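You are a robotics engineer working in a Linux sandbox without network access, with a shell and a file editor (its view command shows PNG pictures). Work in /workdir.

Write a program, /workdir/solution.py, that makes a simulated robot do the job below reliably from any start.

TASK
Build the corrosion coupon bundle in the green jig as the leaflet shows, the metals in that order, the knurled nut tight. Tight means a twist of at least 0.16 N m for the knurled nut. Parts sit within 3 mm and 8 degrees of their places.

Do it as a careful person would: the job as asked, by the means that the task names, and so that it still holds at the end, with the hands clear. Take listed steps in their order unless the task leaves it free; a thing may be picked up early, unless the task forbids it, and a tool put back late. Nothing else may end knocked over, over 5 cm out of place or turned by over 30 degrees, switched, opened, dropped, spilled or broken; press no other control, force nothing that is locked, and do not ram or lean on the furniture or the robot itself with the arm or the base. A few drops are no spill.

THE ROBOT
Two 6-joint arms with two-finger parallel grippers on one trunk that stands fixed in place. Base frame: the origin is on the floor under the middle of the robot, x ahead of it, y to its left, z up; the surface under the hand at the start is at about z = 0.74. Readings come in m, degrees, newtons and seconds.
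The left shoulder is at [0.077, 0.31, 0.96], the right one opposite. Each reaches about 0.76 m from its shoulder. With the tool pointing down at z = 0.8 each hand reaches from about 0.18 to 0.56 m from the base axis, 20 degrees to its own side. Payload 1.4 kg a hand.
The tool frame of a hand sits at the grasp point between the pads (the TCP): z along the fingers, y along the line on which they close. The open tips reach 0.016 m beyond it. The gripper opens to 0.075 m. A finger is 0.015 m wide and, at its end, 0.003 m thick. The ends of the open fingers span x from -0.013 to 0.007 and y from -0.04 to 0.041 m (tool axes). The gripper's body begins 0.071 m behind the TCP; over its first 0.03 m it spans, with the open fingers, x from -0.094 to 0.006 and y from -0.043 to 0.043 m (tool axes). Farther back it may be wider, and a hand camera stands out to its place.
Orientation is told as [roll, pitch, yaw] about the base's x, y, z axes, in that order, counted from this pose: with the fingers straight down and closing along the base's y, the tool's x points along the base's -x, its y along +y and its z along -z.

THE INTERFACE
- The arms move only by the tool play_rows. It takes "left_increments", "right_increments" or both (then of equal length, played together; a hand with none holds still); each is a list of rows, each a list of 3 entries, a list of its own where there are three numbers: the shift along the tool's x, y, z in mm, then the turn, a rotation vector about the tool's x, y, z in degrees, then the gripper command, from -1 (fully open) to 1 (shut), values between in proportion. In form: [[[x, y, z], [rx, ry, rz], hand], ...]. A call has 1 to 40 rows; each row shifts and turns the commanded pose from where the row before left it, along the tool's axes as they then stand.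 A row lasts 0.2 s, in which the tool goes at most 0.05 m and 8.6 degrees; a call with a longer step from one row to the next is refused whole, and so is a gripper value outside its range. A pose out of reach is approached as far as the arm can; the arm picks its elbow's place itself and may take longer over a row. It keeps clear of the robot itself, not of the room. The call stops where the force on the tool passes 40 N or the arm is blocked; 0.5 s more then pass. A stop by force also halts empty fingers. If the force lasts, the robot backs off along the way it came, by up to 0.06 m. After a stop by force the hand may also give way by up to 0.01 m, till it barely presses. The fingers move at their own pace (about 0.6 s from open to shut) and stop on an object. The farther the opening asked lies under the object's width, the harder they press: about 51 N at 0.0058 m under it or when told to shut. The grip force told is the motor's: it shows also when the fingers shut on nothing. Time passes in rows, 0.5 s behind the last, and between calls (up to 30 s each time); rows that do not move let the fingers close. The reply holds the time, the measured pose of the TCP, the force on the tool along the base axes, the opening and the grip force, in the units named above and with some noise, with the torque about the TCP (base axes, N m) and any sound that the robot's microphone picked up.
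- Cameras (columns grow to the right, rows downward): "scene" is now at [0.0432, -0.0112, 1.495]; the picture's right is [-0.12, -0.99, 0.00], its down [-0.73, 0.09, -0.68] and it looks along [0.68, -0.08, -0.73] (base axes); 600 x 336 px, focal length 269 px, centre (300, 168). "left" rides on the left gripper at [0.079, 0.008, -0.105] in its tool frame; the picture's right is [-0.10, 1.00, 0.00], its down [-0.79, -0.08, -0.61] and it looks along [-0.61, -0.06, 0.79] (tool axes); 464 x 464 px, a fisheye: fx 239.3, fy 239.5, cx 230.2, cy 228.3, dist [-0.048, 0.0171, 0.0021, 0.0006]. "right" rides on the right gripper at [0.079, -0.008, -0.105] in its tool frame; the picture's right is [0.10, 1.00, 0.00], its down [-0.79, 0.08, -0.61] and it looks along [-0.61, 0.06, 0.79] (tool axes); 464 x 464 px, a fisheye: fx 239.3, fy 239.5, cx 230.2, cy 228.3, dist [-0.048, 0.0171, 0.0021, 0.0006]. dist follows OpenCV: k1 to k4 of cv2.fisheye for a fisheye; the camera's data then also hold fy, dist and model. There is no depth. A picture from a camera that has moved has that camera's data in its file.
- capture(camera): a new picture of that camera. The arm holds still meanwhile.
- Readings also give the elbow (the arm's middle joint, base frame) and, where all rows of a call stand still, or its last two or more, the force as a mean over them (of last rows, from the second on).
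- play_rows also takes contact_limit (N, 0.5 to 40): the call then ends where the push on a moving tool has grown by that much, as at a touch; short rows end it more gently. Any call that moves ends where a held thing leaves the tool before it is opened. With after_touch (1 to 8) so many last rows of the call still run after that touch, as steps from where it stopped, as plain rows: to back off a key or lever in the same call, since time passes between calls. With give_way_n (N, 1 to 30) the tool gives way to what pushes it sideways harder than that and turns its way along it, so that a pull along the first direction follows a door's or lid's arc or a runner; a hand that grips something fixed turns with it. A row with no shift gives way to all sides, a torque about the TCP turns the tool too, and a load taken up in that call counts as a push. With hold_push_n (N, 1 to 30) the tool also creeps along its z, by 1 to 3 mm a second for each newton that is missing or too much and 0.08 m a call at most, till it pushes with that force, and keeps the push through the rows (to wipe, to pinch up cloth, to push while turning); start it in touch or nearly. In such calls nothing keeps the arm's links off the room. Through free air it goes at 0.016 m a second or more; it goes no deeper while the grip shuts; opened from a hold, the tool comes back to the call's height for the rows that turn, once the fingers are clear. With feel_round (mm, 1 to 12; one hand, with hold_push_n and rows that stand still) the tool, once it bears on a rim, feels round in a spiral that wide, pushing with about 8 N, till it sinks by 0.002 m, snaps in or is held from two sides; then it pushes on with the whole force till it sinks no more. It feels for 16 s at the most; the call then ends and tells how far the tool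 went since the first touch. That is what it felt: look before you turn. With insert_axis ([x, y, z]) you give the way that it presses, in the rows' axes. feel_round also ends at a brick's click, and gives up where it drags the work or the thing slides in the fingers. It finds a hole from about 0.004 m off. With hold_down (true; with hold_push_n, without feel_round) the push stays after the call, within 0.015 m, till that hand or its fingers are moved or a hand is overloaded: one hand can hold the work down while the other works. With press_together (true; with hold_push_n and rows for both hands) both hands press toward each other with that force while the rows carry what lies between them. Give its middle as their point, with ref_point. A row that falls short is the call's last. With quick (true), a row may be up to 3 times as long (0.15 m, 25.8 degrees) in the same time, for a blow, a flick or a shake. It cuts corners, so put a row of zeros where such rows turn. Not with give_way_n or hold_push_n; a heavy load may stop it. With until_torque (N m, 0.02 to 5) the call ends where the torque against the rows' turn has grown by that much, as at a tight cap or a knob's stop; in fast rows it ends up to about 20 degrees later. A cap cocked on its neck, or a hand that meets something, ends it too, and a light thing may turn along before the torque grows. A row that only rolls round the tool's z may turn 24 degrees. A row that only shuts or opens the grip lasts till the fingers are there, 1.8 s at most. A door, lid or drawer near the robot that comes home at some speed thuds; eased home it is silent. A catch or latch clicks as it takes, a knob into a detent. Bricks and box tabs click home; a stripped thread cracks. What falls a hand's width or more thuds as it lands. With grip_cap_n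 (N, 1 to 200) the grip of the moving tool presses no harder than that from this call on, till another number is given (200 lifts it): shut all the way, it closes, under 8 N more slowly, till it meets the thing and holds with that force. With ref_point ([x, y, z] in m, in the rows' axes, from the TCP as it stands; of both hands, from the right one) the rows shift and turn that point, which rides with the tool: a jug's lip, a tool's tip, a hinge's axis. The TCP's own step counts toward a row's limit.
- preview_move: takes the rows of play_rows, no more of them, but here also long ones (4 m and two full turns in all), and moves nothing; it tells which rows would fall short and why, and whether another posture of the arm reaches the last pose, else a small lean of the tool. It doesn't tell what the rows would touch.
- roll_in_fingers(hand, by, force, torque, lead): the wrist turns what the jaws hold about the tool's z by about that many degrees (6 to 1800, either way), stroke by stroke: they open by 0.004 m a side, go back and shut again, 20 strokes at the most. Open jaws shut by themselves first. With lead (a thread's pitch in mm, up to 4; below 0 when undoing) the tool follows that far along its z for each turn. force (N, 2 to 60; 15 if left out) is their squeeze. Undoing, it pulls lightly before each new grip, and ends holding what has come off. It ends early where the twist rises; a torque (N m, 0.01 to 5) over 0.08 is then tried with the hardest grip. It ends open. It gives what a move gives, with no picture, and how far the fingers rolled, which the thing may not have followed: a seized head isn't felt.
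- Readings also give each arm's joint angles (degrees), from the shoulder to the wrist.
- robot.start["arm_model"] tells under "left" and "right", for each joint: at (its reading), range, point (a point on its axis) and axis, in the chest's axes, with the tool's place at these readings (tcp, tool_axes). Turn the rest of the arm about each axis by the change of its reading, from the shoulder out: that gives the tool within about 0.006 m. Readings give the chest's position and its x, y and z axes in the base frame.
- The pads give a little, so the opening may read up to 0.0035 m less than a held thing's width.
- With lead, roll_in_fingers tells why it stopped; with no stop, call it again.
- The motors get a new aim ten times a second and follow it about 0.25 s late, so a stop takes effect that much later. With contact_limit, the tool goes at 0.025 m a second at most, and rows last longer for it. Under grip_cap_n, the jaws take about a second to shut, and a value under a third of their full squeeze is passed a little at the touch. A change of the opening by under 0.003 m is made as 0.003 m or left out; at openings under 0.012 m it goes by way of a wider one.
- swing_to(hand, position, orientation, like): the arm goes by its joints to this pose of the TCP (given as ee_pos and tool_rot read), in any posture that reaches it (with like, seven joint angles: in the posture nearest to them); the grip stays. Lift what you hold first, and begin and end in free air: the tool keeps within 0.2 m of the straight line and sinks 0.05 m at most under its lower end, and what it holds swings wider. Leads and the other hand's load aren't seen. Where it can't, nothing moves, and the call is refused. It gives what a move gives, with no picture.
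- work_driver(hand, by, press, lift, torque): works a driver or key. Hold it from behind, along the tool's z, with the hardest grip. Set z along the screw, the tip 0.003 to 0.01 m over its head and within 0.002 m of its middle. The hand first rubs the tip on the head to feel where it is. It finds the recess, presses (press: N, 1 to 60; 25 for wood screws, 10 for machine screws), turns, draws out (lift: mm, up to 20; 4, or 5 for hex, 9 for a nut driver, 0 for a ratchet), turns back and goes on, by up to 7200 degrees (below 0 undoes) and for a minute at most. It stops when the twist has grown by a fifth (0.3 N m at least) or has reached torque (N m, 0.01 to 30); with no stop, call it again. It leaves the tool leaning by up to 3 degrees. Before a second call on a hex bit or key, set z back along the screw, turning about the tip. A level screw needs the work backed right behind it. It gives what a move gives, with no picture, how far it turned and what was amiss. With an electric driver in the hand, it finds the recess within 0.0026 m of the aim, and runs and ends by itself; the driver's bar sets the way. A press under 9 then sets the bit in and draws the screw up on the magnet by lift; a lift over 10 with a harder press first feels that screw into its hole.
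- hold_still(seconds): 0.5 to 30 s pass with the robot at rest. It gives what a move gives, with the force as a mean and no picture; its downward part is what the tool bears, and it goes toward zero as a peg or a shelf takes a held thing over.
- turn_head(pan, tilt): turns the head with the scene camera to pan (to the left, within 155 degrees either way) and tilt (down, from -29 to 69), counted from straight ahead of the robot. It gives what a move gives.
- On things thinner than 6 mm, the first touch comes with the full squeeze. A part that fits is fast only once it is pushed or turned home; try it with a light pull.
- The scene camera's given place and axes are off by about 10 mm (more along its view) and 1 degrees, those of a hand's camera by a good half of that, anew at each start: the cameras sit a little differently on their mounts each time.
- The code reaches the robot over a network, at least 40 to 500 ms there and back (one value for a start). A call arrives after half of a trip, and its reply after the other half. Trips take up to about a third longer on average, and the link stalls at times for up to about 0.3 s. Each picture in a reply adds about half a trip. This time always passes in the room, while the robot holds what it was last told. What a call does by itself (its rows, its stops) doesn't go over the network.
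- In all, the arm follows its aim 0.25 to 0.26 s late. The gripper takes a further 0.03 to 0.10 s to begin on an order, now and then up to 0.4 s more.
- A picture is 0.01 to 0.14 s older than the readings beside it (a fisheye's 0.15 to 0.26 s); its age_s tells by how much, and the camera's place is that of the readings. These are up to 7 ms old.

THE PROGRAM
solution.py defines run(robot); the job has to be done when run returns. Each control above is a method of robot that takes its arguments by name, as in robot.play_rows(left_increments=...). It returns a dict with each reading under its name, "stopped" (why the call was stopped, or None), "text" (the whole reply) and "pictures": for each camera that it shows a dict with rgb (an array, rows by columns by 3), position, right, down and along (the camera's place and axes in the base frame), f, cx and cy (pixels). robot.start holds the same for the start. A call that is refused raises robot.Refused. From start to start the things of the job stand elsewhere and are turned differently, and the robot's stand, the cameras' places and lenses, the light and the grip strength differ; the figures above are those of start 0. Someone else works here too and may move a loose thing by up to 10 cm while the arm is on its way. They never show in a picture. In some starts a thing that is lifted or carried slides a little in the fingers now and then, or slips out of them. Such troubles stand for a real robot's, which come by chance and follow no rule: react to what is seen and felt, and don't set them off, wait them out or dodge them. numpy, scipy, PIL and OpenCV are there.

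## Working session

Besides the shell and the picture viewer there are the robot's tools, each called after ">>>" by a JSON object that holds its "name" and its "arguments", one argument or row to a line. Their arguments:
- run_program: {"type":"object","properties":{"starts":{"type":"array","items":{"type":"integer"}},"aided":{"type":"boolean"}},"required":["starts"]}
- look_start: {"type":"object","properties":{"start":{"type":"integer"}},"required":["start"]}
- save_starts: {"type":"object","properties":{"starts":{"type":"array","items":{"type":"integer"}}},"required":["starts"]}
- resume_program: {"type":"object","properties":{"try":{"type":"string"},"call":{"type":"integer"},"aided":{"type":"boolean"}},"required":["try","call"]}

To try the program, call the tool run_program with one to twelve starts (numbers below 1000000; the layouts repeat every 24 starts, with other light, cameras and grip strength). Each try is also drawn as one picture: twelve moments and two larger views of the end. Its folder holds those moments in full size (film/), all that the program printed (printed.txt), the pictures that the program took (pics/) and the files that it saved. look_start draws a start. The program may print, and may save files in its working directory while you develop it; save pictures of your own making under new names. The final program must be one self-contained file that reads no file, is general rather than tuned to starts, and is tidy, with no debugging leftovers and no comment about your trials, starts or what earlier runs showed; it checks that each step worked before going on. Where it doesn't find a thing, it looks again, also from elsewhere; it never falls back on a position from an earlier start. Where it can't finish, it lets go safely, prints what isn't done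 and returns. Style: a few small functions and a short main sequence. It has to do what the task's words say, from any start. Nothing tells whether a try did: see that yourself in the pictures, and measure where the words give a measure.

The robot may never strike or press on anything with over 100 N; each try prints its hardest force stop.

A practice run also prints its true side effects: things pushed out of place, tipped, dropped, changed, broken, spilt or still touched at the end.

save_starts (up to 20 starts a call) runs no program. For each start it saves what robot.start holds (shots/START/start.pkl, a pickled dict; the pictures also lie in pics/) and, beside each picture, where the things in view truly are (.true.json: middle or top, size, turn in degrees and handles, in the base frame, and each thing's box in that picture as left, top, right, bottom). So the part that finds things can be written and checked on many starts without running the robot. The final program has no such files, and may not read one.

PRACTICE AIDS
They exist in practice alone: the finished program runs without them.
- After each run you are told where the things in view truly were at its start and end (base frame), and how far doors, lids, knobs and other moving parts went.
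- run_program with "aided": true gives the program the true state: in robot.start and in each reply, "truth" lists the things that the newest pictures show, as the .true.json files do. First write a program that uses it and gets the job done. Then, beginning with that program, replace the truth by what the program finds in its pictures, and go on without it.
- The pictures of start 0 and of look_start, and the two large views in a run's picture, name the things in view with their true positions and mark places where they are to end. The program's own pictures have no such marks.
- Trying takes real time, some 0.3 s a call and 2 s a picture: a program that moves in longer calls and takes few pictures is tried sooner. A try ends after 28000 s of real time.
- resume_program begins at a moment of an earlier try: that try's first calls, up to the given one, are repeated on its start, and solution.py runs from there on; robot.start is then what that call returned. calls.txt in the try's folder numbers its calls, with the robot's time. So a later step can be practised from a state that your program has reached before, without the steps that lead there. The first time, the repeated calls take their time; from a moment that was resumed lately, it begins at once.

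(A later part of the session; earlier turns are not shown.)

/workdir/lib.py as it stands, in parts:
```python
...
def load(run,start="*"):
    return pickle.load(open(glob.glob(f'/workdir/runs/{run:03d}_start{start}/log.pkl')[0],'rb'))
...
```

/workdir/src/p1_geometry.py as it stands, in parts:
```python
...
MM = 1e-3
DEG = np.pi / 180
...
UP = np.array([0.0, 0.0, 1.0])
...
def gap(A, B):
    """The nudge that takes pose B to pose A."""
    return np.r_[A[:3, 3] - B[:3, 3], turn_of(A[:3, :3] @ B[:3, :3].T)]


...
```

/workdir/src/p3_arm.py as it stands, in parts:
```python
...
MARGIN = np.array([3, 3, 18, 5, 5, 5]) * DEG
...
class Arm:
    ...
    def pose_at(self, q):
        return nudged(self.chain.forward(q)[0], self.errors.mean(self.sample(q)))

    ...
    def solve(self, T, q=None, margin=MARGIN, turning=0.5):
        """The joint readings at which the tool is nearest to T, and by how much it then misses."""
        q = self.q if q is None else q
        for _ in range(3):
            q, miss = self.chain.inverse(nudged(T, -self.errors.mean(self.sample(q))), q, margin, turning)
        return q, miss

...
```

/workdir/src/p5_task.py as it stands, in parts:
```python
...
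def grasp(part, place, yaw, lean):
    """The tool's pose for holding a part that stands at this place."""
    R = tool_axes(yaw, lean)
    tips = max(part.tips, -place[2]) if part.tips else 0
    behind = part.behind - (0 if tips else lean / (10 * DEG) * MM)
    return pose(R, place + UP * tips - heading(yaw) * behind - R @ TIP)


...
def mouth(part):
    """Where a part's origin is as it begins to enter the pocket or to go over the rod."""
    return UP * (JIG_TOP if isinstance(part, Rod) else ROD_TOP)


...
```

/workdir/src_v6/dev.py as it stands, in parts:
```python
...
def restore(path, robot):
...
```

```bash
cd /workdir && cat src/p4b_search.py src/dev.py; cat ed.py lib.py st.py mkres.py cont.py show.py
```

```text
# ---------------------------------------------------------------- a part that has gone astray

RANDOM = np.random.default_rng(0)


def changes(view, old):
    """From 0 to 1, how much each pixel differs from an earlier view from about the same place."""
    uv = old.pixels(view.on_level(np.indices(view.free.shape)[::-1].transpose(1, 2, 0), 0.01))
    now, then = (cv2.GaussianBlur(np.log(rgb + 20), (0, 0), 0.8) for rgb in (view.rgb, old.sample(uv)))
    known = cv2.erode(view.free * old.shows(uv), np.ones((5, 5))) > 0
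    then += np.median((now - then)[known], 0)
    excess = np.maximum(now - cv2.dilate(then, None), cv2.erode(then, None) - now).max(2)
    return cv2.dilate(cv2.erode(np.clip(excess / 0.06 - 0.5, 0, 1) * known, None), np.ones((7, 7)))


def changed_places(views, changed, near):
    """Clusters of points over the table that look changed in most of the views; those by near come first."""
    steps = np.arange(-0.4, 0.4, 0.005)
    points = np.stack(np.meshgrid(near[0] + steps, near[1] + steps, np.r_[0.002:0.04:0.006, 0.05:0.1:0.012]), -1).reshape(-1, 3)
    points = points[np.abs(points[:, 0]) < TABLE_DEPTH / 2]
    votes, voters = np.zeros((2, len(points)))
    for view, change in zip(views, changed):
        uv = view.pixels(points)
        weight = view.shows(uv) / np.maximum(np.linalg.norm(points - view.T[:3, 3], axis=1) / 0.3, 1) ** 3
        votes, voters = votes + weight * view.sample(uv, change), voters + weight
    score = votes / (voters + 0.4)
    points, score = points[score > 0.45], score[score > 0.45]
    score -= np.linalg.norm(points - near * [1, 1, 0], axis=1) + 2 * points[:, 2]
    while len(points):
        close = np.linalg.norm((points - points[score.argmax()])[:, :2], axis=1) < 0.025
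        yield points[close][np.argsort(-score[close])[:150]]
        points, score = points[~close], score[~close]


def best_near(views, maps, part, P, spread, shifts=((0, 0, 0),), tries=400):
    """Of random poses round P (spread as in Part.fit) the one that suits the edge maps best, and its score."""
    nudges = RANDOM.normal(size=(tries, 2, 3)) * np.reshape(spread, (2, 3)) * MM * RANDOM.random((tries, 1, 1)) * 1.6
    nudges = (nudges @ P[:3, :3].T).reshape(tries, 6)
    nudges[:, :3] += RANDOM.choice(shifts, tries)
    middle = part.middle(P)
    scores = sum(on_edges(view, edges, placed(P, part.seen_from(view, P)[::2]), middle, nudges) for view, edges in zip(views, maps))
    x = nudges[scores.argmax()]
    return scores.max() / (len(views) + 0.3), pose(turn(x[3:]), middle + x[:3]) @ shifted(P, -middle)


def likely_poses(views, coarse, fine, kit, part, cluster):
    """The few poses of a part, about a cluster of points, that suit the edge maps best."""
    poses = []
    for R in part.rests():
        P = pose(R, -part.middle(pose(R)))
        shifts = np.maximum(cluster, [-np.inf, -np.inf, -apply(P, part.hull())[:, 2].min()])
        poses.append(best_near(views, coarse, part, shifted(P, shifts.mean(0)), part.leeway * 0.8, shifts - shifts.mean(0)))
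    for maps, width, kept in ((coarse, 1, 20), (fine, 0.8, 16), (fine, 0.6, 12), (fine, 0.5, 8), (fine, 0.3, 5), (fine, 0.15, 3)):
        poses = sorted((scored for scored in poses if not kit.explains(part, scored[1])), key=lambda scored: -scored[0])[:kept]
        poses = [best_near(views, maps, part, P, part.leeway * width) for _, P in poses]
    return poses


def nearest(views, place):
    """The numbers of the four nearest views that show a place."""
    showing = [k for k, view in enumerate(views) if view.shows(view.pixels(place))]
    return sorted(showing, key=lambda k: np.linalg.norm(views[k].T[:3, 3] - place))[:4]


def stray_pose(views, kit, part, near, least):
    """A score and the pose in which a part, lost near a place, has come to lie; the pose is None if none scores least."""
    changed = [changes(*pair) for pair in zip(views, kit.first_views)]
    coarse, fine = ([edge_maps(view, blur, change) + 0.2 * cv2.GaussianBlur(change, (0, 0), blur)
                     for view, change in zip(views, changed)] for blur in (2.5, 1.0))
    best = (least, None)
    found = []  #DEV
    for cluster in islice(changed_places(views, changed, near), 60):
        chosen = nearest(views, cluster.mean(0))
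        showing, *maps = ([column[k] for k in chosen] for column in (views, coarse, fine))
        for score, P in likely_poses(showing, *maps, kit, part, cluster):
            P, share = part.fit(showing, P, (2, 2, 2, 80, 80, 80), (3, 2, 2))
            afloat = kit.afloat(part, P)
            score *= part.likeness(showing, P) / min(1 + (afloat / (6 * MM)) ** 4, 2.5)
            score *= 0.75 ** part.misses(P)
            if share > 0.4 and afloat > -3.5 * MM and not kit.explains(part, P):
                found.append((score, share, len(chosen), P, afloat / MM))  #DEV
                best = max(best, (score * share, P), key=lambda scored: scored[0])
        if best[0] > 0.42:
            break
    FOUND[:] = found  #DEV
    return best


def fit_in_place(views, part):
    return part.fit([views[k] for k in nearest(views, part.middle())], part.P, (1.5, 1.5, 1, 10, 10, 20), (3, 2, 2))


def whereabouts(views, kit, part, near, least):
    """Like stray_pose, but the part may also still be where it last rested."""
    old, share = fit_in_place(views, part)
    still = share > 0.62 and not kit.explains(part, old)
    score, P = stray_pose(views, kit, part, near, least + 0.25 * still / max(1, part.misses(part.P)))
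    note("STILL", part.name, round(share, 2))  #DEV
    note("SEARCH", *["%.2f %s" % (f[0] * f[1], np.round(part.middle(f[3]) / MM)) for f in sorted(FOUND, key=lambda f: -f[0] * f[1])[:7:2]])  #DEV
    return score, old if P is None and still else P


def lay_down(kit, part, P):
    """Take a found pose as the part's, raised where it would else be sunk in what bears it."""
    part.rest_at(P)
    if not part.stands:
        part.P = shifted(part.P, UP * np.clip(-kit.afloat(part, part.P), 0, 2.5 * MM))


import pickle, os, sys, time, traceback
np.set_printoptions(precision=1, suppress=True, linewidth=200)
LOG, KEPT, NOTES = [], [], []
DEV_NUT = True
FOUND = []


def truth_of(arm, P):
    things = LOG[-1][2].get("truth") or []
    if not things: return ""
    jig = JIG_TRUE
    for t in things:
        if t["name"] == "tie rod" and not JIG_TRUE and t["centre"][2] < 0.792: JIG_TRUE.extend([0.505, round((t["centre"][1] + 0.125) / 0.05) * 0.05, 0.74])
    if not JIG_TRUE: return ""
    t = min(things, key=lambda t: np.linalg.norm(np.array(t["centre"]) - jig - apply(P, UP * t["size"][2] / 2)))
    return "true-est %s %s tilt %s" % (t["name"][:5], (np.array(t["centre"]) - jig - apply(P, UP * t["size"][2] / 2)) / MM, t.get("tilt"))
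JIG_TRUE = []


def note(*a):
    NOTES.append(f"[{len(LOG) - 1}] " + " ".join(str(x) for x in a))
    if os.environ.get("ECHO"):
        print(NOTES[-1])


def keep(arm, view, outline=None):
    n = len(LOG) - 1
    if arm is None:
        if KEPT: KEPT[-1]["outlines"].append(view.pixels(outline[:, 0]))
        return
    if not KEPT or KEPT[-1]["n"] != n:
        KEPT.append(dict(n=n, side=arm.side, q=arm.q.copy(), width=arm.width, mount=arm.mount.copy(), outlines=[], frame=arm.chain.frame))
    KEPT[-1].update(T=view.T.copy(), free=np.packbits(view.free))
    if outline is not None:
        KEPT[-1]["outlines"].append(view.pixels(outline[:, 0]))


class Recorder:
    def __init__(s, robot):
        s.robot, s.start, s.Refused = robot, robot.start, robot.Refused
        LOG.append(("start", {}, robot.start))

    def __getattr__(s, name):
        def call(**k):
            r = getattr(s.robot, name)(**k)
            LOG.append((name, k, r))
            return r
        return call


def dump():
    pickle.dump((LOG, KEPT), open("log.pkl", "wb"))
    open("notes.txt", "w").write("\n".join(NOTES) + "\n")


def recorded(f):
    def run(robot):
        t = time.time()
        try:
            f(Recorder(robot))
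        except Exception:
            note(traceback.format_exc())
            print(traceback.format_exc()[-900:])
        finally:
            dump()
            print("calls", len(LOG), "real s", round(time.time() - t), "cpu", round(time.process_time()))
    return run


def freeze(o, seen):
    if isinstance(o, (Arm, Chain, Errors, Kit, Part)):
        if id(o) not in seen:
            seen[id(o)] = None
            seen[id(o)] = (type(o).__name__, {k: freeze(v, seen) for k, v in o.__dict__.items() if k not in ("robot", "reply", "first_views")})
        return {"__ref": id(o)}
    if isinstance(o, type): return {"__type": o.__name__}
    if isinstance(o, list): return [freeze(x, seen) for x in o]
    return o


def checkpoint(*state):
    seen = {}
    root = freeze(list(state), seen)
    pickle.dump((root, seen), open(f"cp_{len(LOG) - 1}.pkl", "wb"))
    if not os.path.exists("first_views.pkl"):
        pickle.dump([dict(v.__dict__, rgb=v.rgb.astype(np.uint8)) for v in state[1].first_views], open("first_views.pkl", "wb"))
    note("CHECKPOINT", round([l for l in LOG if "t" in l[2]][-1][2]["t"]))
    open("notes.txt", "w").write("\n".join(NOTES) + "\n")


def restore(path, robot):
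    root, seen = pickle.load(open(path, "rb"))
    objs = {k: object.__new__(globals()[v[0]]) for k, v in seen.items()}
    def thaw(o):
        if isinstance(o, dict) and "__ref" in o: return objs[o["__ref"]]
        if isinstance(o, dict) and "__type" in o: return globals()[o["__type"]]
        if isinstance(o, list): return [thaw(x) for x in o]
        return o
    for k, v in seen.items():
        objs[k].__dict__.update({n: thaw(x) for n, x in v[1].items()})
        if isinstance(objs[k], Arm): objs[k].robot = robot
        if isinstance(objs[k], Kit):
            objs[k].first_views = []
            objs[k].__dict__.setdefault("lost", [])
            for d in pickle.load(open("first_views.pkl", "rb")) if os.path.exists("first_views.pkl") else []:
                view = object.__new__(View)
                view.__dict__.update(d, rgb=d["rgb"].astype(np.float32))
                objs[k].first_views.append(view)
    return thaw(root)
def sub(f,a,b,n=1):
    f='/workdir/src/'+[x for x in __import__('os').listdir('/workdir/src') if x.startswith(f)][0]
    s=open(f).read(); assert s.count(a)>=1,(f,a)
    assert n==0 or s.count(a)==1,('many',f,a)
    open(f,'w').write(s.replace(a,b))
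def between(f,a,b,new):
    f='/workdir/src/'+[x for x in __import__('os').listdir('/workdir/src') if x.startswith(f)][0]
    s=open(f).read(); i=s.index(a); j=len(s) if b is None else s.index(b,i+1)
    open(f,'w').write(s[:i]+new+s[j:])
import glob,pickle
exec(compile(''.join(open(f).read() for f in sorted(glob.glob('/workdir/src/p*.py')))+open('/workdir/src/dev.py').read(),'solution.py','exec'))
def load(run,start="*"):
    return pickle.load(open(glob.glob(f'/workdir/runs/{run:03d}_start{start}/log.pkl')[0],'rb'))
def kept_view(log,k):
    v=View(log[k['n']][2]['pictures'][k['side']]); v.bare=v.free.copy(); v.T=k['T']; v.free=np.unpackbits(k['free']).reshape(v.free.shape); return v
def render(v,outlines=(),box=(0,0,464,464),sc=1,text='',mask=False,gamma=1):
    im=(255*(v.rgb[...,::-1]/255)**gamma).astype(np.uint8).copy()
    if mask: im[v.free==0]=im[v.free==0]//2+np.array([60,0,0],np.uint8)
    M=np.array([[sc,0,-box[0]*sc],[0,sc,-box[1]*sc]],float)
    im=cv2.warpAffine(im,M,(int((box[2]-box[0])*sc),int((box[3]-box[1])*sc)),flags=cv2.INTER_CUBIC)
    for i,o in enumerate(outlines):
        for p in o:
            if np.abs(p).max()<3000: cv2.circle(im,tuple(int(x) for x in (p-box[:2])*sc*16),int(10+2*sc),[(0,0,255),(0,255,255),(255,0,255),(255,255,0)][i%4],-1,cv2.LINE_AA,4)
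    cv2.putText(im,text,(4,14),0,0.5,(0,255,255),1)
    return im
def sheet(ims,cols,out='/workdir/v/a.png'):
    ims=list(ims)
    while len(ims)%cols: ims.append(ims[0]*0)
    cv2.imwrite(out,np.vstack([np.hstack(ims[i:i+cols]) for i in range(0,len(ims),cols)]))
# st.py run...: how many attempts the insertions took, and the events of each try
import sys,glob,re,collections
for run in sys.argv[1:]:
    H=collections.defaultdict(collections.Counter)
    for d in sorted(glob.glob(f'runs/{int(run):03d}_*')):
        ev=[];name=None;last=None
        try: L=open(d+'/notes.txt').read().splitlines()
        except Exception: continue
        for l in L:
            w=l.split()
            if len(w)<2: continue
            if w[1]=='PLAN': name=w[2] if w[2] in('spacer','tie','knurled') else 'plate'
            if w[1]=='entered': last=int(w[2])
            if w[1]=='lowered':
                H[name][last]+=1
                if last>2: ev.append(f'{name}x{last}{w[0]}')
            if w[1] in('LOST','GONE','TROUBLE','DRAW','FERRY','FOUND'): ev.append(w[1]+':'+w[2][:4]+w[0])
            if w[1]=='BROKEN' and not any(k in l for k in('torque grew','changed by as much','left the tool')): ev.append('BROKEN'+w[0])
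            if w[1]=='SEATED':
                sh=float([x for x in w[2:6] if re.match(r'^[01]\.\d',x)][0])
                if sh<(0.45 if name=='plate' else 0.6): ev.append(f'seat{sh}{name}{w[0]}')
            if w[1]=='TWIST': ev.append('twist%.2f'%float(w[2]))
            if w[1]=='TOP': ev.append('top%.0f'%float(l.split(']')[2].split()[0]))
            if 'Traceback' in l: ev.append('EXC')
        print(d[5:],'strokes',sum('knot 4' in l for l in L)-2,'k0',sum('knot 0' in l for l in L)-2,' '.join(ev))
    for k,v in H.items(): print(k,sorted(v.items()))
import sys,base64,glob,subprocess,pickle
# mkres.py extra.py  RUN_START:CALL ... ; embeds checkpoints, chosen by the robot's time
cps={}
for a in sys.argv[2:]:
    run,call=a.split(':'); r,s=run.split('_')
    d=f'runs/{int(r):03d}_start{s}'
    log=pickle.load(open(d+'/log.pkl','rb'))[0]
    t=[l[2]['t'] for l in log[:int(call)+1] if 't' in l[2]][-1]
    cps[t]=base64.b64encode(open(f'{d}/cp_{call}.pkl','rb').read()).decode()
open('/tmp/cps.py','w').write('\nCPS=%r\n'%cps+'''
def resumed(robot):
    import base64
    r = robot.hold_still(seconds=0.5)
    t = min(CPS, key=lambda t: abs(t - r["t"]))
    open("cp_in.pkl", "wb").write(base64.b64decode(CPS[t]))
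    state = restore("cp_in.pkl", robot)
    for arm in state[0]: arm.read(r)
    return state
''')
subprocess.run(['python','build.py','dev','/tmp/cps.py',sys.argv[1]])

def run(robot):
    arms, kit, steps, wanted = resumed(robot)
    fit_part(arms, kit, wanted)
    clear_hands(arms, kit)
    print("\n".join(n[:150] for n in NOTES if n.split()[1] in ("DRAW", "FERRY", "PLAN", "hover", "bears", "drawn", "now", "gripped", "SEATED", "GONE", "BROKEN")))
from lib import *
import sys
# show.py run first:last [cols scale box]
log,kept=load(*[int(x) for x in sys.argv[1].split('_')])
sel=sys.argv[2]
if ':' in sel:
    a,b=[int(x) for x in sel.split(':')]; ks=[k for k in kept if a<=k['n']<=b]
else: ks=[k for k in kept if k['n'] in [int(x) for x in sel.split(',')]]
cols=int(sys.argv[3]) if len(sys.argv)>3 else 4
sc=float(sys.argv[4]) if len(sys.argv)>4 else 1
box=[int(x) for x in sys.argv[5].split(',')] if len(sys.argv)>5 else (0,0,464,340)
raw=os.environ.get('RAW')
sheet([render(kept_view(log,k),[] if raw else k['outlines'],box,sc,str(k['n'])+k['side'][0],mask=bool(os.environ.get('MASK')),gamma=float(os.environ.get('G',1))) for k in ks],cols)
```

```bash
cd /workdir && cp -r src src_v7 && awk -F'[][]' '$2>=360 && $2<=425' runs/031_start123/notes.txt | grep -v " fit \| locate " | cut -c1-200
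```

```text
[363] entered 0 [ 0.7 -0.1 -7.9] 2.0
[364] lowered [ 2.6 -0.3 72.4] -3.4 67 0.9
[367] SEATED spacer 0.65 true-est space [-0.9  0.2  0.8] tilt 0
[367] CHECKPOINT 716
[367] PLAN aluminium coupon [  6. 293.  24.] left 121 lean/yaw/end [12. 90.  0.] 51 False
[372] hover [ 0.8 -1.5 -1.5  3.3 -6.5 -2.4]
[374] gripped 49.5 2.6 [  6.6 288.   21.2] [  6.  293.5  23.4]
[375] hold 0.62 [ 1.2  0.  13.2] true-est alumi [ 0.4 -0.5  0.6] tilt 0
[378] hold 0.51 [ 1.1  0.  13.1] true-est alumi [0.2 0.  0.2] tilt 9
[380] hold 0.58 [ 0.9  0.  13.1] true-est alumi [0.1 0.2 0.8] tilt 4
[380] over [-1.2  3.9  3.7] [  5.3 -22.7   4.3]
[382] hold 0.56 [ 0.9  0.  13.1] true-est alumi [-0.1  0.1  0.2] tilt 5
[382] over [-3.1  2.   6.3] [ -6.3 -18.   -0.5]
[384] hold 0.8 [ 1.   0.  13.1] true-est alumi [-0.8  0.3 -0.2] tilt 5
[384] over [-3.3  1.8  4.7] [-12.1 -20.6  -4.7]
[385] entered 0 [-6.7  3.4  0. ] 2.3
[386] hold 0.71 [ 0.6  0.  13.7] true-est alumi [-0.7 -0.5  1.7] tilt 6
[386] BLOCKED [-6.5  3.6 -0.2]
[388] hold 0.62 [ 0.5  0.  13.7] true-est alumi [0.3 0.1 0.4] tilt 6
[388] over [-12.5   5.   11.1] [-4.2 -3.7  4.8]
[390] hold 0.67 [ 0.5  0.  13.7] true-est alumi [ 0.3 -0.1  1. ] tilt 6
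[390] over [-10.5   6.2  11.5] [-6.2 -4.8 -1.4]
[392] hold 0.69 [ 0.5  0.1 13.7] true-est alumi [0.1 0.2 0.6] tilt 7
[392] over [-13.3   6.9   7.9] [ 0.7  1.1 -1.3]
[393] entered 1 [-7.3  4.2  0.4] 2.8
[394] hold 0.66 [ 0.2  0.1 14.2] true-est alumi [-1.1  0.3  1.8] tilt 6
[394] BLOCKED [-7.   3.7 -0.3]
[396] hold 0.69 [ 0.2  0.1 14.2] true-est alumi [-0.5 -0.1  1.2] tilt 6
[396] over [-8.6  5.2  2.3] [-7.2 -9.3 -0.7]
[398] hold 0.5 [ 0.2  0.1 14.2] true-est alumi [-0.8 -0.4  1.8] tilt 6
[398] over [-11.3   6.5  15.7] [ -5.5 -14.7  -4.1]
[400] hold 0.63 [ 0.2  0.1 14.2] true-est alumi [-0.4 -0.5  0.9] tilt 7
[400] over [-16.8   9.6   9.6] [0.7 9.7 3.3]
[401] entered 2 [-8.6  3.3  0.4] 0.0
[402] hold 0.76 [-0.5  0.1 15.3] true-est alumi [-1.3 -0.8  2.4] tilt 7
[402] BLOCKED [-7.9  3.8  0.1]
[403] BROKEN OFF stopped in row 7 (left hand): the force on the tool passed its limit at 46 N (the readings are from after the stop); the commanded pose is now the measured one [-32.6  14.  100. ] [29
[405] hold 0.62 [-1.8  0.1 15.4] true-est alumi [ 0.8 -1.5  5.5] tilt 15
[407] hold 0.48 [-1.7  0.1 15.4] true-est alumi [-0.8 -0.2  5.6] tilt 29
[407] over [-13.6   6.2   2.9] [ 2.7 -6.7  5.6]
[409] hold 0.44 [-1.7  0.1 15.4] true-est alumi [-1.8  0.1  5.3] tilt 29
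[409] over [-12.6   6.9  14.3] [-5.4 -8.  -4.2]
[411] hold 0.53 [-1.7  0.1 15.4] true-est alumi [-1.5  0.2  5.6] tilt 29
[411] over [-10.8   5.8   1.9] [ -8.6 -11.7   4.8]
[412] entered 3 [-7.7  4.6  3.9] 1.1
[413] hold 0.43 [-3.1  0.1 17.9] true-est alumi [-3.2 -0.3  7.4] tilt 30
[413] BLOCKED [-6.2  4.2  1.1]
[415] hold 0.46 [-3.1  0.1 17.9] true-est alumi [-2.8 -0.2  8.6] tilt 29
[415] over [-8.6  6.1  1.9] [ -8.2 -12.1   1.6]
[417] hold 0.51 [-3.1  0.1 17.9] true-est alumi [-2.8 -0.7  7.9] tilt 29
[417] over [-10.6   4.7   1.6] [-6.4 -7.3 -4.9]
[419] hold 0.46 [-3.3  0.1 17.9] true-est alumi [-2.8 -0.1  8.2] tilt 29
[419] over [-9.5  7.1  2.3] [ -6.1 -14.3  -3.6]
[420] entered 4 [-8.6  4.8  2.7] 0.0
[421] hold 0.41 [-4.4  0.1 20.1] true-est alumi [-4.4  0.1  9.7] tilt 29
[421] BLOCKED [-7.   4.9  0.8]
[423] hold 0.43 [-4.5  0.1 20.1] true-est alumi [-3.7 -0.7  9.7] tilt 28
[423] over [-14.7   8.7  -5.2] [ 5.7 11.9  1.7]
[425] hold 0.48 [-4.8  0.2 20.1] true-est alumi [-4.9 -0.4 10. ] tilt 29
[425] over [-11.4   6.4  16.5] [-12.  -18.3   0.5]
```

```bash
cd /workdir && awk -F'[][]' '$2>=565 && $2<=625' runs/031_start143/notes.txt | grep -v " locate " | cut -c1-200; grep -h PLAN runs/031_start123/notes.txt | cut -c1-200
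```

```text
[565] entered 0 [-0.3 -0.3 -5.5] 1.5
[566] lowered [-0.9  0.4 89.9] -1.9 86 1.7
[569] fit end plate 0.72 [-0.2 -0.6  0.   0.7  0.8 10.1]
[569] SEATED end plate 0.72 true-est end p [-1.2 -0.6  0.5] tilt 0
[569] CHECKPOINT 1208
[569] PLAN knurled nut [ -64.4 -427.9    0. ] right 7 lean/yaw/end [  6. -30.  15.] 26 True
[571] fit knurled nut 0.94 [-0.1  0.5  0.1  0.   0.  -0. ]
[571] fit knurled nut 0.94 [-0.1  0.2  0.1  0.   0.  -0. ]
[571] fit knurled nut 0.94 [-0.   0.2  0.1  0.   0.  -0. ]
[571] fit knurled nut 0.94 [-0.2 -0.4  0.1  0.   0.  -0. ]
[573] fit knurled nut 0.95 [-1.1 -0.6 -0.2 -0.   0.  -0. ]
[573] fit knurled nut 0.94 [ 0.   0.1  0.1  0.   0.  -0. ]
[573] fit knurled nut 0.94 [-0.5  0.1  0.6 -0.   0.  -0. ]
[573] fit knurled nut 0.94 [ 0.   0.   0.1  0.   0.  -0. ]
[573] hover [ 1.5 -0.5 -3.7 -7.7  3.6 -1.7]
[578] gripped 25.0 7.2 [ -71.4 -425.1   -0. ] [ -65.6 -427.9   -0.1]
[579] fit knurled nut 1.0 [ 0.4  0.   0.  -4.6  0.7  0. ]
[579] hold 1.0 [-0.2  0.1 16.2] true-est knurl [0.4 1.4 1.4] tilt 0
[582] fit knurled nut 0.27 [ 1.2  0.   0.  -1.7  0.3 -0. ]
[582] hold 0.27 [-1.3  0.1 16.3] true-est knurl [-1.9 -1.2 -6.2] tilt 1
[582] fit rod tip 0.33 [ 2.4  1.1  0.  -0.3 -0.3 -0. ]
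[584] fit knurled nut 0.34 [-0.1  0.  -0.  -1.  -0.8 -0. ]
[584] hold 0.34 [-1.3  0.2 16.3] true-est knurl [-2.1 -0.9 -5.8] tilt 1
[584] over [ 0.1 -2.2  6.3] [-14.4  -0.7 -11.2]
[586] fit knurled nut 0.37 [-0.2  0.  -0.  -1.1 -0.1 -0. ]
[586] hold 0.37 [-1.   0.2 16.3] true-est knurl [-1.8 -1.2 -6.3] tilt 1
[586] over [-0.2  0.3  0.8] [ 1.7 -0.1  1.5]
[588] entered 0 [ 0.2 -0.7 -0.1] 7.8
[589] fit knurled nut 0.37 [ 0.4 -0.  -0.   0.9  0.3 -0. ]
[589] hold 0.37 [-1.3  0.2 16.8] true-est knurl [-2.4 -0.9 -5.2] tilt 1
[589] BLOCKED [ 0.4 -0.1 -0.3]
[591] fit knurled nut 0.32 [ 0.1 -0.  -0.   0.4 -1.5 -0. ]
[591] hold 0.32 [-1.4  0.2 16.8] true-est knurl [-1.6 -1.2 -5.5] tilt 1
[591] over [ 2.7 -0.8 11. ] [  0.4 -13.9  -0.2]
[593] fit knurled nut 0.27 [-1.  -0.  -0.   0.6  0.5 -0. ]
[593] hold 0.27 [-0.5  0.1 16.7] true-est knurl [-1.  -0.6 -5.4] tilt 7
[593] over [-6.1 -2.5  9.9] [-7.5 14.3  2.2]
[595] fit knurled nut 0.29 [-0.   0.   0.  -1.2  0.4  0. ]
[595] hold 0.29 [-0.4  0.2 16.7] true-est knurl [-0.7 -0.6 -5. ] tilt 8
[595] over [ 0.7 -0.3 10.5] [ 4.9 -4.7  0.7]
[596] entered 1 [-3.5 -0.3  5.3] 29.7
[597] fit knurled nut 0.63 [-0.4  0.   0.  -1.3 -4.3  0. ]
[597] hold 0.63 [ 0.6  0.2 22.5] true-est knurl [-0.2 -0.5  1.2] tilt 10
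[597] BLOCKED [-1.7  0.5  3.3]
[599] fit knurled nut 0.29 [-1.  -0.  -0.   2.6 -0.   0. ]
[599] hold 0.29 [ 1.6  0.1 22.4] true-est knurl [ 1.6 -0.2  1.3] tilt 18
[599] over [-12.9  -1.9   1.2] [-7.5 44.3 -6.6]
[601] fit knurled nut 0.37 [-1.1 -0.  -0.   4.7 -0.5  0. ]
[601] hold 0.37 [ 2.7  0.1 22.3] true-est knurl [2.5 0.3 0.6] tilt 30
[601] over [-3.7 -3.4 -5.1] [-11.2  24.    3.2]
[603] fit knurled nut 0.28 [-1.2  0.  -0.  -1.4 -1.  -0. ]
[603] hold 0.28 [ 3.8  0.1 22.2] true-est knurl [4.  0.7 0.9] tilt 32
[603] over [ 6.2  2.4 -4.4] [  3.1 -18.3   2.3]
[606] entered 2 [-0.2 -0.8 -5.6] -1.6
[606] lowered [-0.2 -0.8 96.4] 1.1 96 -1.6
[609] fit knurled nut 0.24 [-0.2 -0.2 -0.  -0.  -0.2 -0.3]
[609] SEATED knurled nut 0.24 true-est lead  [  7.2  34.2 -64. ] tilt 90
[42] PLAN tie rod [   6. -125.    3.] right 25 lean/yaw/end [24. 30. 30.] 6 False
[65] PLAN end plate [   6. -185.   24.] right 136 lean/yaw/end [27. 90.  0.] 51 False
[89] PLAN spacer [-115.   185.3    0.6] left 17 lean/yaw/end [ 12. -15.   0.] 14 True
[125] PLAN spacer [-115.5  250.     0. ] left 16 lean/yaw/end [12.  0.  0.] 14 True
[150] PLAN copper coupon [  6. 235.  24.] left 121 lean/yaw/end [ 12. -90.   0.] 51 False
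[177] PLAN spacer [-141.9   12.9    1. ] left 17 lean/yaw/end [ 12. -30.   0.] 14 True
[199] PLAN lead coupon [  6. 119.  24.] left 120 lean/yaw/end [ 12. -90.   0.] 51 False
[229] PLAN spacer [-90.  -27.8   0.8] left 20 lean/yaw/end [ 15. -45.   0.] 14 True
[262] PLAN brass coupon [  6. 351.  24.] left 120 lean/yaw/end [12. 90.  0.] 51 False
[286] PLAN spacer [-139.8 -293.     0.6] right 33 lean/yaw/end [24. 15. 45.] 14 True
[314] PLAN iron coupon [  6. 177.  24.] left 121 lean/yaw/end [ 12. -90.   0.] 51 False
[338] PLAN spacer [ 154.7 -218.9   -0.3] right 35 lean/yaw/end [30. 15.  0.] 14 True
[367] PLAN aluminium coupon [  6. 293.  24.] left 121 lean/yaw/end [12. 90.  0.] 51 False
[432] PLAN spacer [-42.2  62.5   0.5] left 43 lean/yaw/end [ 33. -60.   0.] 14 True
[457] PLAN end plate [   6. -243.   24.] right 136 lean/yaw/end [27. 90.  0.] 51 False
[493] PLAN knurled nut [-204.7 -239.8    0.9] left 15 lean/yaw/end [ 15. -60. -30.] 26 True
```

```bash
cd /workdir && cat > /tmp/j.py <<'E'
import sys; sys.path.insert(0,'/workdir')
from lib import *
log,kept=load(31,123)
for n in list(range(322,334))+list(range(374,408)):
    name,k,r=log[n]
    if name!='play_rows': continue
    rows=k.get('left_increments')
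    print(n,len(rows) if rows else None,np.array(r['left_joint angles']),np.array(r['left_ee_pos'])*1000,np.array(r['left_tool_rot']),r['left_contact_force'],r['text'][:0], 'FAR' if 'as far' in r['text'] else '')
print(log[388][2]['text'] if log[388][0]=='play_rows' else log[387][2]['text'])
print(log[0][2]['arm_model']['left'])
E
OMP_NUM_THREADS=1 python /tmp/j.py; awk -F'[][]' '$2>=322 && $2<=338' runs/031_start123/notes.txt | grep -v " fit \| locate " | cut -c1-200;  awk -F'[][]' '$2>=376 && $2<=402' runs/031_start123/notes.txt | grep " locate " | cut -c1-200
```

```text
323 6 [ 10.5  47.4   0.   78.5  49.9  79.2 -75.9] [509.7 227.8 798.1] [  1.5 -11.5 -87. ] [0.9, -1.0, -2.8]  
324 20 [29.6 57.6  0.  41.1 68.5 96.3 32.1] [502.2  42.9 879.4] [ -1.5 -14.2   3.4] [-7.0, 4.7, -0.5]  
326 11 [30.  57.2  0.  46.4 63.6 97.  33. ] [501.6  41.1 859.6] [ -1.3 -14.5   4. ] [7.4, -2.6, 0.0]  
328 12 [30.1 55.9  0.  48.1 62.2 97.2 32.7] [501.8  40.3 862.8] [ -1.5 -15.4   3.6] [7.7, -4.5, 0.7]  
330 3 [30.2 56.   0.  48.6 61.5 97.2 32.7] [502.2  39.7 860.3] [ -1.6 -15.5   3.6] [5.2, -2.4, 1.0]  
331 1 [30.1 56.   0.  49.  61.  97.2 32.7] [502.9  39.9 858.8] [ -1.7 -15.6   3.7] [4.4, -2.1, 1.3]  
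332 1 [30.2 56.1  0.  49.3 60.7 97.3 32.7] [502.7  39.6 856.7] [ -1.6 -15.6   3.6] [3.1, -1.6, 0.6]  
333 1 [30.2 56.   0.  49.6 60.4 97.3 32.7] [502.7  39.4 855. ] [ -1.6 -15.6   3.6] [3.7, -2.0, 0.3]  
374 1 [ -5.8  48.6   0.   81.3  46.7 103.4  87.1] [514.6 341.8 778. ] [ -2.7 -13.5  93.6] [-6.3, -0.4, 2.6]  
376 6 [ -5.9  47.2   0.   79.3  50.1 103.4  87.1] [516.9 343.  796.1] [ -2.8 -13.6  93.7] [0.8, 0.1, -3.4]  
377 21 [29.3 61.8  0.  40.3 74.  96.1 32.5] [479.2  57.9 848. ] [ 3.1 -6.5  3.2] [3.3, -1.5, 1.2]  
379 14 [28.9 64.5  0.  31.5 74.7 94.8 32.1] [502.6  44.7 863.1] [ -1.  -10.4   3.7] [1.9, -1.2, 0.7]  
381 12 [28.9 65.9  0.  28.2 76.9 93.8 32. ] [500.8  42.2 865.7] [-1.6 -9.6  3.5] [-2.7, 3.2, -1.1]  
383 12 [28.9 65.   0.  30.4 75.7 93.6 32.1] [499.9  42.6 864.1] [-1.7 -9.5  3.6] [-7.0, 4.4, -0.3]  
385 4 [28.9 65.   0.  31.4 75.6 93.6 32.1] [496.7  44.2 859.3] [-1.2 -8.6  3.5] [-6.6, 4.0, 2.3]  
387 13 [28.9 63.2  0.  32.4 77.  93.3 32.3] [490.9  46.  870.6] [-1.2 -8.   3.8] [-6.7, 4.4, -0.5]  
389 12 [28.7 63.9  0.  30.9 77.6 93.3 31.8] [492.8  46.8 871.1] [-1.3 -8.2  3.4] [-6.1, 4.3, -0.2]  
391 12 [28.9 63.1  0.  33.2 76.5 93.4 31.9] [490.3  47.5 868.3] [-0.9 -7.9  3.4] [7.2, -4.0, 0.6]  
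393 8 [28.9 67.2  0.  26.9 78.5 93.4 32. ] [496.6  44.1 860.6] [-1.  -8.   3.4] [5.3, -2.0, 2.8]  
395 12 [28.7 64.6  0.  31.3 76.5 93.1 31.9] [494.5  45.7 863. ] [-1.4 -8.   3.5] [3.5, -0.5, 1.6]  
397 13 [28.8 63.4  0.  30.8 78.1 93.3 31.9] [491.7  47.3 875.8] [-1.2 -8.3  3.4] [-3.4, 2.2, 0.6]  
399 12 [28.6 62.5  0.  33.8 77.3 93.  32.1] [486.8  50.7 870.6] [-0.8 -7.   3.7] [7.9, -3.3, 0.4]  
401 10 [28.9 66.8  0.  27.4 78.6 93.1 32.3] [495.1  43.7 861.3] [-1.2 -7.7  3.7] [-6.4, 3.3, 0.0]  
403 11 [29.  63.7  0.  38.  76.5 92.9 32.2] [471.7  55.  843.6] [ 1.5 -3.   3.3] [2.0, -0.6, 0.3]  
404 10 [29.1 68.   0.  40.6 81.5 93.7 32.1] [436.1  76.7 806.2] [8.5 6.6 3.2] [-7.4, 3.4, -0.1]  
406 19 [29.  64.   0.  32.5 77.  93.4 31.7] [488.6  46.8 863.7] [-0.5 -7.3  2.9] [-3.0, 1.8, -0.1]  
t: 755.1
left_ee_pos: [0.4909, 0.046, 0.8706]
left_tool_rot: [-1.2, -8.0, 3.8]
left_contact_force: [-6.7, 4.4, -0.5]
left_mean force: [-4.72, 2.82, -0.68]
left_moment: [-0.01, -0.03, -0.06]
left_width: 0.0495
left_grasp_force: 59.9
left_joint angles: [28.9, 63.2, 0.0, 32.4, 77.0, 93.3, 32.3]
left_elbow: [0.2842, 0.176, 1.0789]
right_ee_pos: [0.2648, -0.4749, 1.0645]
right_tool_rot: [-7.6, -9.7, 0.0]
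right_contact_force: [0.3, 0.8, 0.2]
right_mean force: [-0.26, 0.15, -0.06]
right_moment: [-0.03, 0.0, -0.06]
right_width: 0.0204
right_grasp_force: 0.0
right_joint angles: [-34.8, -1.3, 0.0, 85.9, 83.1, 90.7, -34.2]
right_elbow: [0.0721, -0.3079, 1.2241]
left joints allow a turn about the tool's z of: [150.0, -80.0]
chest position: [0.0, -0.0, 0.96]
chest axes: [[1.0, 0.0, 0.0], [0.0, 1.0, 0.0], [0.0, 0.0, 1.0]]
head pan, tilt: [-1.4, 59.1]
{'at': [24.58, 4.5, 0.0, 96.39, 78.72, 90.19, 24.0], 'range': [[-148.0, 173.0], [-88.0, 118.0], [0.0, 0.0], [2.0, 175.0], [-88.0, 88.0], [2.0, 178.0], [-118.0, 118.0]], 'point': [[0.06, 0.3, -0.0409], [0.0782, 0.2917, 0.0], [0.0782, 0.2917, 0.0], [0.097, 0.2831, 0.2632], [0.3261, 0.1783, 0.2758], [0.3625, 0.1617, 0.2021], [0.3268, 0.1781, 0.1666]], 'axis': [[0.0, 0.0, -1.0], [0.4159, 0.9094, 0.0], [0.0, 0.0, 0.0], [0.4159, 0.9094, 0.0], [0.4159, 0.9094, 0.0], [0.9094, -0.4159, 0.007], [-0.0077, -0.0001, 1.0]], 'slides': [False, False, False, False, False, False, False], 'tcp': [0.2839, 0.1785, 0.0352], 'tool_axes': [[-0.9999, 0.01, -0.0077], [0.01, 1.0, 0.0002], [0.0077, 0.0001, -1.0]]}
[322] hold 0.9 [ 1.4  0.  11.7] true-est iron  [0.3 0.5 0.4] tilt 0
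[325] hold 0.78 [ 1.5  0.  11.7] true-est iron  [-0.7 -0.5  0.3] tilt 0
[327] hold 0.77 [ 1.5  0.  11.7] true-est iron  [ 0.1 -0.5  0.3] tilt 1
[327] over [-1.2  0.7  0.2] [ 7.  16.3  5.8]
[329] hold 0.74 [ 1.5 -0.  11.7] true-est iron  [-0.4 -0.6  0.5] tilt 1
[329] over [-0.7 -0.2  3. ] [ 4.9  4.  -2.2]
[334] entered 0 [-0.1  0.1 -7.5] -1.8
[335] lowered [ 0.8 -0.3 68.2] -2.2 64 2.3
[338] SEATED iron coupon 0.78 true-est iron  [-0.9 -0.5  0.6] tilt 0
[338] CHECKPOINT 658
[338] PLAN spacer [ 154.7 -218.9   -0.3] right 35 lean/yaw/end [30. 15.  0.] 14 True
[378] locate 0 0.86 271 [ 0.6  0.6 -1.   2.9 -3.4  4.7] [2.5 2.8 2.9] [0.3 0.1 0.2]
[380] locate 0 0.79 306 [ 0.3  2.9 -0.6 -0.4  3.6  2.4] [1.8 1.9 2. ] [0.3 0.1 0.1]
[382] locate 0 0.78 307 [ 0.3  1.2 -0.3 -1.6 -1.1  1. ] [1.5 1.5 1.6] [0.3 0.1 0.2]
[384] locate 0 0.78 307 [ 1.  -0.5 -0.4 -4.1 -1.2 -0.5] [1.4 1.4 1.4] [0.3 0.1 0.1]
[386] locate 0 0.75 308 [-0.5  0.3  0.6  0.9  0.3 -0.1] [1.3 1.3 1.3] [0.3 0.1 0.2]
[388] locate 0 0.78 314 [ 0.   0.1 -0.2 -0.1  1.  -1.2] [1.4 1.4 1.4] [0.3 0.1 0.2]
[390] locate 0 0.8 314 [ 0.1  0.5 -0.2  0.   0.2  1. ] [1.3 1.3 1.3] [0.3 0.1 0.2]
[392] locate 0 0.84 313 [-0.4  0.1 -1.3  0.  -1.4 -0.3] [1.3 1.3 1.4] [0.3 0.1 0.2]
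[394] locate 0 0.85 310 [ 0.  -0.5 -0.2 -1.8  1.5 -1.1] [1.6 1.7 1.8] [0.3 0.1 0.2]
[396] locate 0 0.83 310 [0.5 0.4 0.4 0.8 2.5 0.6] [1.5 1.5 1.6] [0.3 0.1 0.2]
[398] locate 0 0.79 316 [ 0.   0.   0.6 -1.5 -1.4  1.1] [1.3 1.4 1.4] [0.3 0.1 0.2]
[400] locate 0 0.81 312 [-0.4 -0.2 -1.4  0.8  0.6  0.4] [1.4 1.4 1.5] [0.3 0.1 0.2]
[402] locate 0 0.82 309 [-0.6  0.7  0.9  0.4 -3.3  0.4] [1.6 1.7 1.7] [0.3 0.1 0.2]
```

```bash
cd /workdir && awk -F'[][]' '$2>=367 && $2<=386' runs/031_start123/notes.txt | cut -c1-200; awk -F'[][]' '$2>=314 && $2<=329' runs/031_start123/notes.txt | grep " fit \| locate " | cut -c1-200; sed -n 1,3p runs/031_start123/calls.txt
```

```text
[367] locate 0 0.75 249 [-1.2  2.1 -0.2  1.1 -0.5  5.2] [1.8 1.9 2.1] [0.3 0.1 0.1]
[367] fit spacer 0.65 [ 0.9 -0.2  0.2 -0.3 -0.3 -1.6]
[367] SEATED spacer 0.65 true-est space [-0.9  0.2  0.8] tilt 0
[367] CHECKPOINT 716
[367] PLAN aluminium coupon [  6. 293.  24.] left 121 lean/yaw/end [12. 90.  0.] 51 False
[370] locate 0 0.86 89 [-0.9  1.2 -0.2  0.7 -2.  -0.6] [3.1 3.3 3.4] [0.5 0.4 0.4]
[370] fit aluminium coupon 0.75 [ 1.3  0.1 -0.1  0.1 -0.3 -0.7]
[372] locate 0 0.97 77 [ 0.1 -1.8  0.5  3.1  0.3  0. ] [1.9 2.1 2.1] [0.2 0.3 0.2]
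[372] fit aluminium coupon 0.8 [-0.8 -0.1 -0.5  0.5  1.6  3.2]
[372] hover [ 0.8 -1.5 -1.5  3.3 -6.5 -2.4]
[374] gripped 49.5 2.6 [  6.6 288.   21.2] [  6.  293.5  23.4]
[375] locate 0 0.81 62 [ 0.1  1.7 -0.4 -2.9  0.8 -2. ] [1.3 1.5 1.5] [0.2 0.3 0.3]
[375] fit aluminium coupon 0.62 [  0.   -0.    0.1  -1.  -44.    1.6]
[375] hold 0.62 [ 1.2  0.  13.2] true-est alumi [ 0.4 -0.5  0.6] tilt 0
[378] locate 0 0.86 271 [ 0.6  0.6 -1.   2.9 -3.4  4.7] [2.5 2.8 2.9] [0.3 0.1 0.2]
[378] fit aluminium coupon 0.51 [  0.1   0.    0.   -2.1 -24.5  -4.3]
[378] hold 0.51 [ 1.1  0.  13.1] true-est alumi [0.2 0.  0.2] tilt 9
[378] fit rod tip 0.92 [ 0.2 -0.1  0.  -1.7  0.2 -0. ]
[380] locate 0 0.79 306 [ 0.3  2.9 -0.6 -0.4  3.6  2.4] [1.8 1.9 2. ] [0.3 0.1 0.1]
[380] fit aluminium coupon 0.58 [  0.2   0.    0.   -0.1 -22.7   0.4]
[380] hold 0.58 [ 0.9  0.  13.1] true-est alumi [0.1 0.2 0.8] tilt 4
[380] over [-1.2  3.9  3.7] [  5.3 -22.7   4.3]
[382] locate 0 0.78 307 [ 0.3  1.2 -0.3 -1.6 -1.1  1. ] [1.5 1.5 1.6] [0.3 0.1 0.2]
[382] fit aluminium coupon 0.56 [-0.1  0.   0.   0.3 -8.9 -1.5]
[382] hold 0.56 [ 0.9  0.  13.1] true-est alumi [-0.1  0.1  0.2] tilt 5
[382] over [-3.1  2.   6.3] [ -6.3 -18.   -0.5]
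[384] locate 0 0.78 307 [ 1.  -0.5 -0.4 -4.1 -1.2 -0.5] [1.4 1.4 1.4] [0.3 0.1 0.1]
[384] fit aluminium coupon 0.8 [-0.  -0.   0.  -1.8 -2.1 -5.3]
[384] hold 0.8 [ 1.   0.  13.1] true-est alumi [-0.8  0.3 -0.2] tilt 5
[384] over [-3.3  1.8  4.7] [-12.1 -20.6  -4.7]
[385] entered 0 [-6.7  3.4  0. ] 2.3
[386] locate 0 0.75 308 [-0.5  0.3  0.6  0.9  0.3 -0.1] [1.3 1.3 1.3] [0.3 0.1 0.2]
[386] fit aluminium coupon 0.71 [ 0.5  0.   0.  -0.1 -9.4  4.6]
[386] hold 0.71 [ 0.6  0.  13.7] true-est alumi [-0.7 -0.5  1.7] tilt 6
[386] BLOCKED [-6.5  3.6 -0.2]
[314] locate 0 0.76 242 [-0.4  1.1  0.2 -0.4 -1.7  1.7] [1.9 2.  2.3] [0.2 0.1 0.2]
[314] fit spacer 0.58 [ 0.9  0.3  0.1 -0.6 -0.4 -1.5]
[317] locate 0 0.88 195 [-0.5 -1.2  0.6  0.8 -2.   0.9] [3.1 3.4 3.5] [0.3 0.1 0.1]
[317] fit iron coupon 0.68 [-0.3 -0.  -0.1  0.5 -0.9  1.5]
[319] locate 0 0.92 142 [ 0.3  1.  -0.1 -1.4 -1.6  1.1] [2. 2. 2.] [0.1 0.1 0.1]
[319] fit iron coupon 0.9 [-0.6  0.1 -0.2  0.1 -3.   1. ]
[322] locate 0 0.92 118 [-0.2  0.  -0.2 -0.4  0.1 -0.7] [1.3 1.3 1.3] [0.1 0.1 0.1]
[322] fit iron coupon 0.9 [  0.3  -0.   -0.    0.5 -12.8  -4.1]
[325] locate 0 0.86 323 [-0.2  0.8  0.1 -0.7 -1.   0.1] [2.6 2.9 3.2] [0.4 0.1 0.1]
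[325] fit iron coupon 0.78 [ 0.1  0.  -0.  -2.  -6.6 -0.2]
[325] fit rod tip 0.96 [ 0.1 -0.2  0.  -3.1  0.3 -0. ]
[327] locate 0 0.85 308 [ 0.1  1.2 -1.3  2.3 -2.6  1.9] [1.5 1.6 1.7] [0.3 0.1 0.1]
[327] fit iron coupon 0.77 [ 0.   0.  -0.   0.6 -6.1  2.7]
[329] locate 0 0.82 307 [-0.2 -0.2 -0.3 -0.4 -1.5 -0.1] [1.3 1.4 1.4] [0.3 0.1 0.1]
[329] fit iron coupon 0.74 [ 0.   0.  -0.  -0.2 -3.3  0.1]
1 3.8 s play_rows
2 6.0 s play_rows
3 9.4 s play_rows
```

```bash
cd /workdir && OMP_NUM_THREADS=1 python show.py 31_123 370,372,375,378,380,325 3 1.3 30,60,430,400
```

```text
(no output)
```

View /workdir/v/a.png

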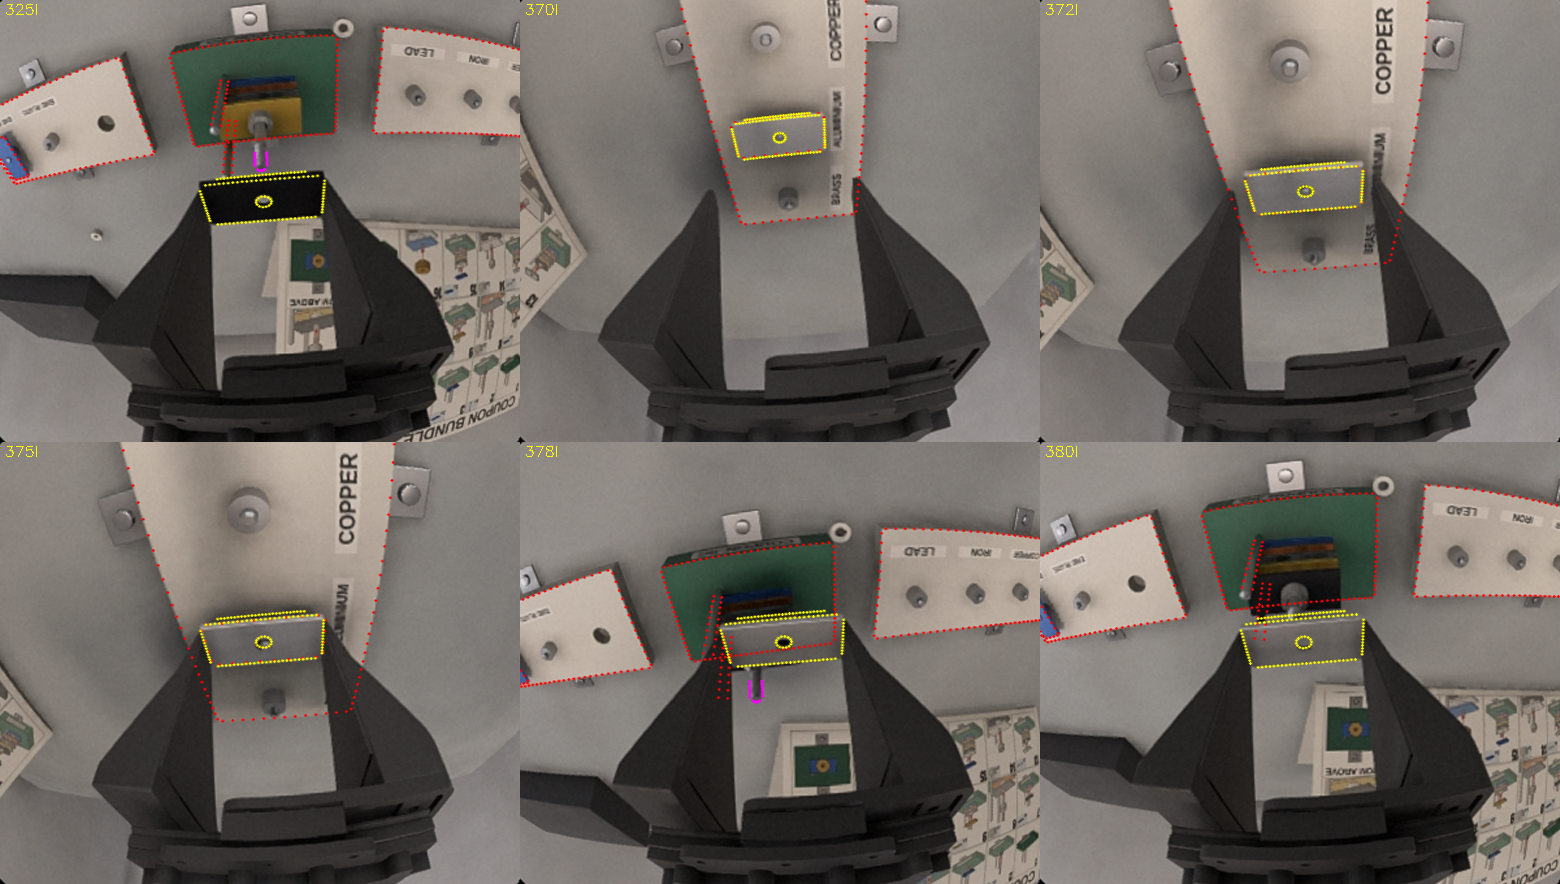

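```bash
cd /workdir && cat > /tmp/ik.py <<'E'
import sys; sys.path.insert(0,'/workdir')
from lib import *
arms,kit,steps,wanted=restore('/workdir/runs/031_start123/cp_367.pkl',None)
arm=arms[0]
for lean in (14,13,12,11,10,9,8,6,4):
    T=grasp(wanted,mouth(wanted)+UP*0.022,0,lean*DEG)
    out=[]
    for turning,margin in ((0.05,MARGIN),(0.5,MARGIN),(0.1,MARGIN/2),(0.5,MARGIN/2)):
        q,miss=arm.solve(T,arm.solve(T,arm.home)[0],margin,turning=turning)
        out.append("%s el %.0f"%(gap(arm.pose_at(q),T)[[0,2,4]]/MM,q[2]/DEG))
    print(lean,*out,sep=' | ')
E
OMP_NUM_THREADS=1 python /tmp/ik.py
```

```text
14 | [-0.  0.  0.] el 46 | [-0.  0.  0.] el 46 | [-0.  0.  0.] el 46 | [-0.  0.  0.] el 46
13 | [-0.  0.  0.] el 43 | [-0.  0.  0.] el 43 | [-0.  0.  0.] el 43 | [-0.  0.  0.] el 43
12 | [-0.  -0.  -0.9] el 40 | [-0.2 -0.1 -0.1] el 40 | [-0.  0.  0.] el 40 | [-0.  0.  0.] el 40
11 | [ -0.1  -0.1 -13.7] el 40 | [-2.7 -1.1 -2.5] el 40 | [-0.  0.  0.] el 36 | [-0.  0.  0.] el 36
10 | [ -0.3  -0.1 -26.5] el 40 | [-5.2 -2.1 -4.9] el 40 | [-0.  -0.  -0.9] el 31 | [-0.2 -0.1 -0.2] el 31
9 | [-30.7 -36.9 120.8] el 40 | [-37.2 -43.6 153.9] el 40 | [ -1.    1.  -11.7] el 31 | [-3.2  0.3 -2.3] el 31
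8 | [-41.  -47.1 159.4] el 40 | [-49.5 -55.  202.2] el 40 | [ -1.   -0.4 -23.6] el 31 | [-6.9  2.8 -4.2] el 31
6 | [-61.4 -64.4 234. ] el 40 | [-15.4  -5.8 -14.3] el 40 | [ -7.9  11.  -37.1] el 31 | [-14.9   8.6  -6.4] el 31
4 | [-76.  -82.3 283.2] el 40 | [-20.6  -7.6 -18.9] el 40 | [-10.9  11.8 -53.6] el 31 | [-20.2   6.9 -10.2] el 31
```

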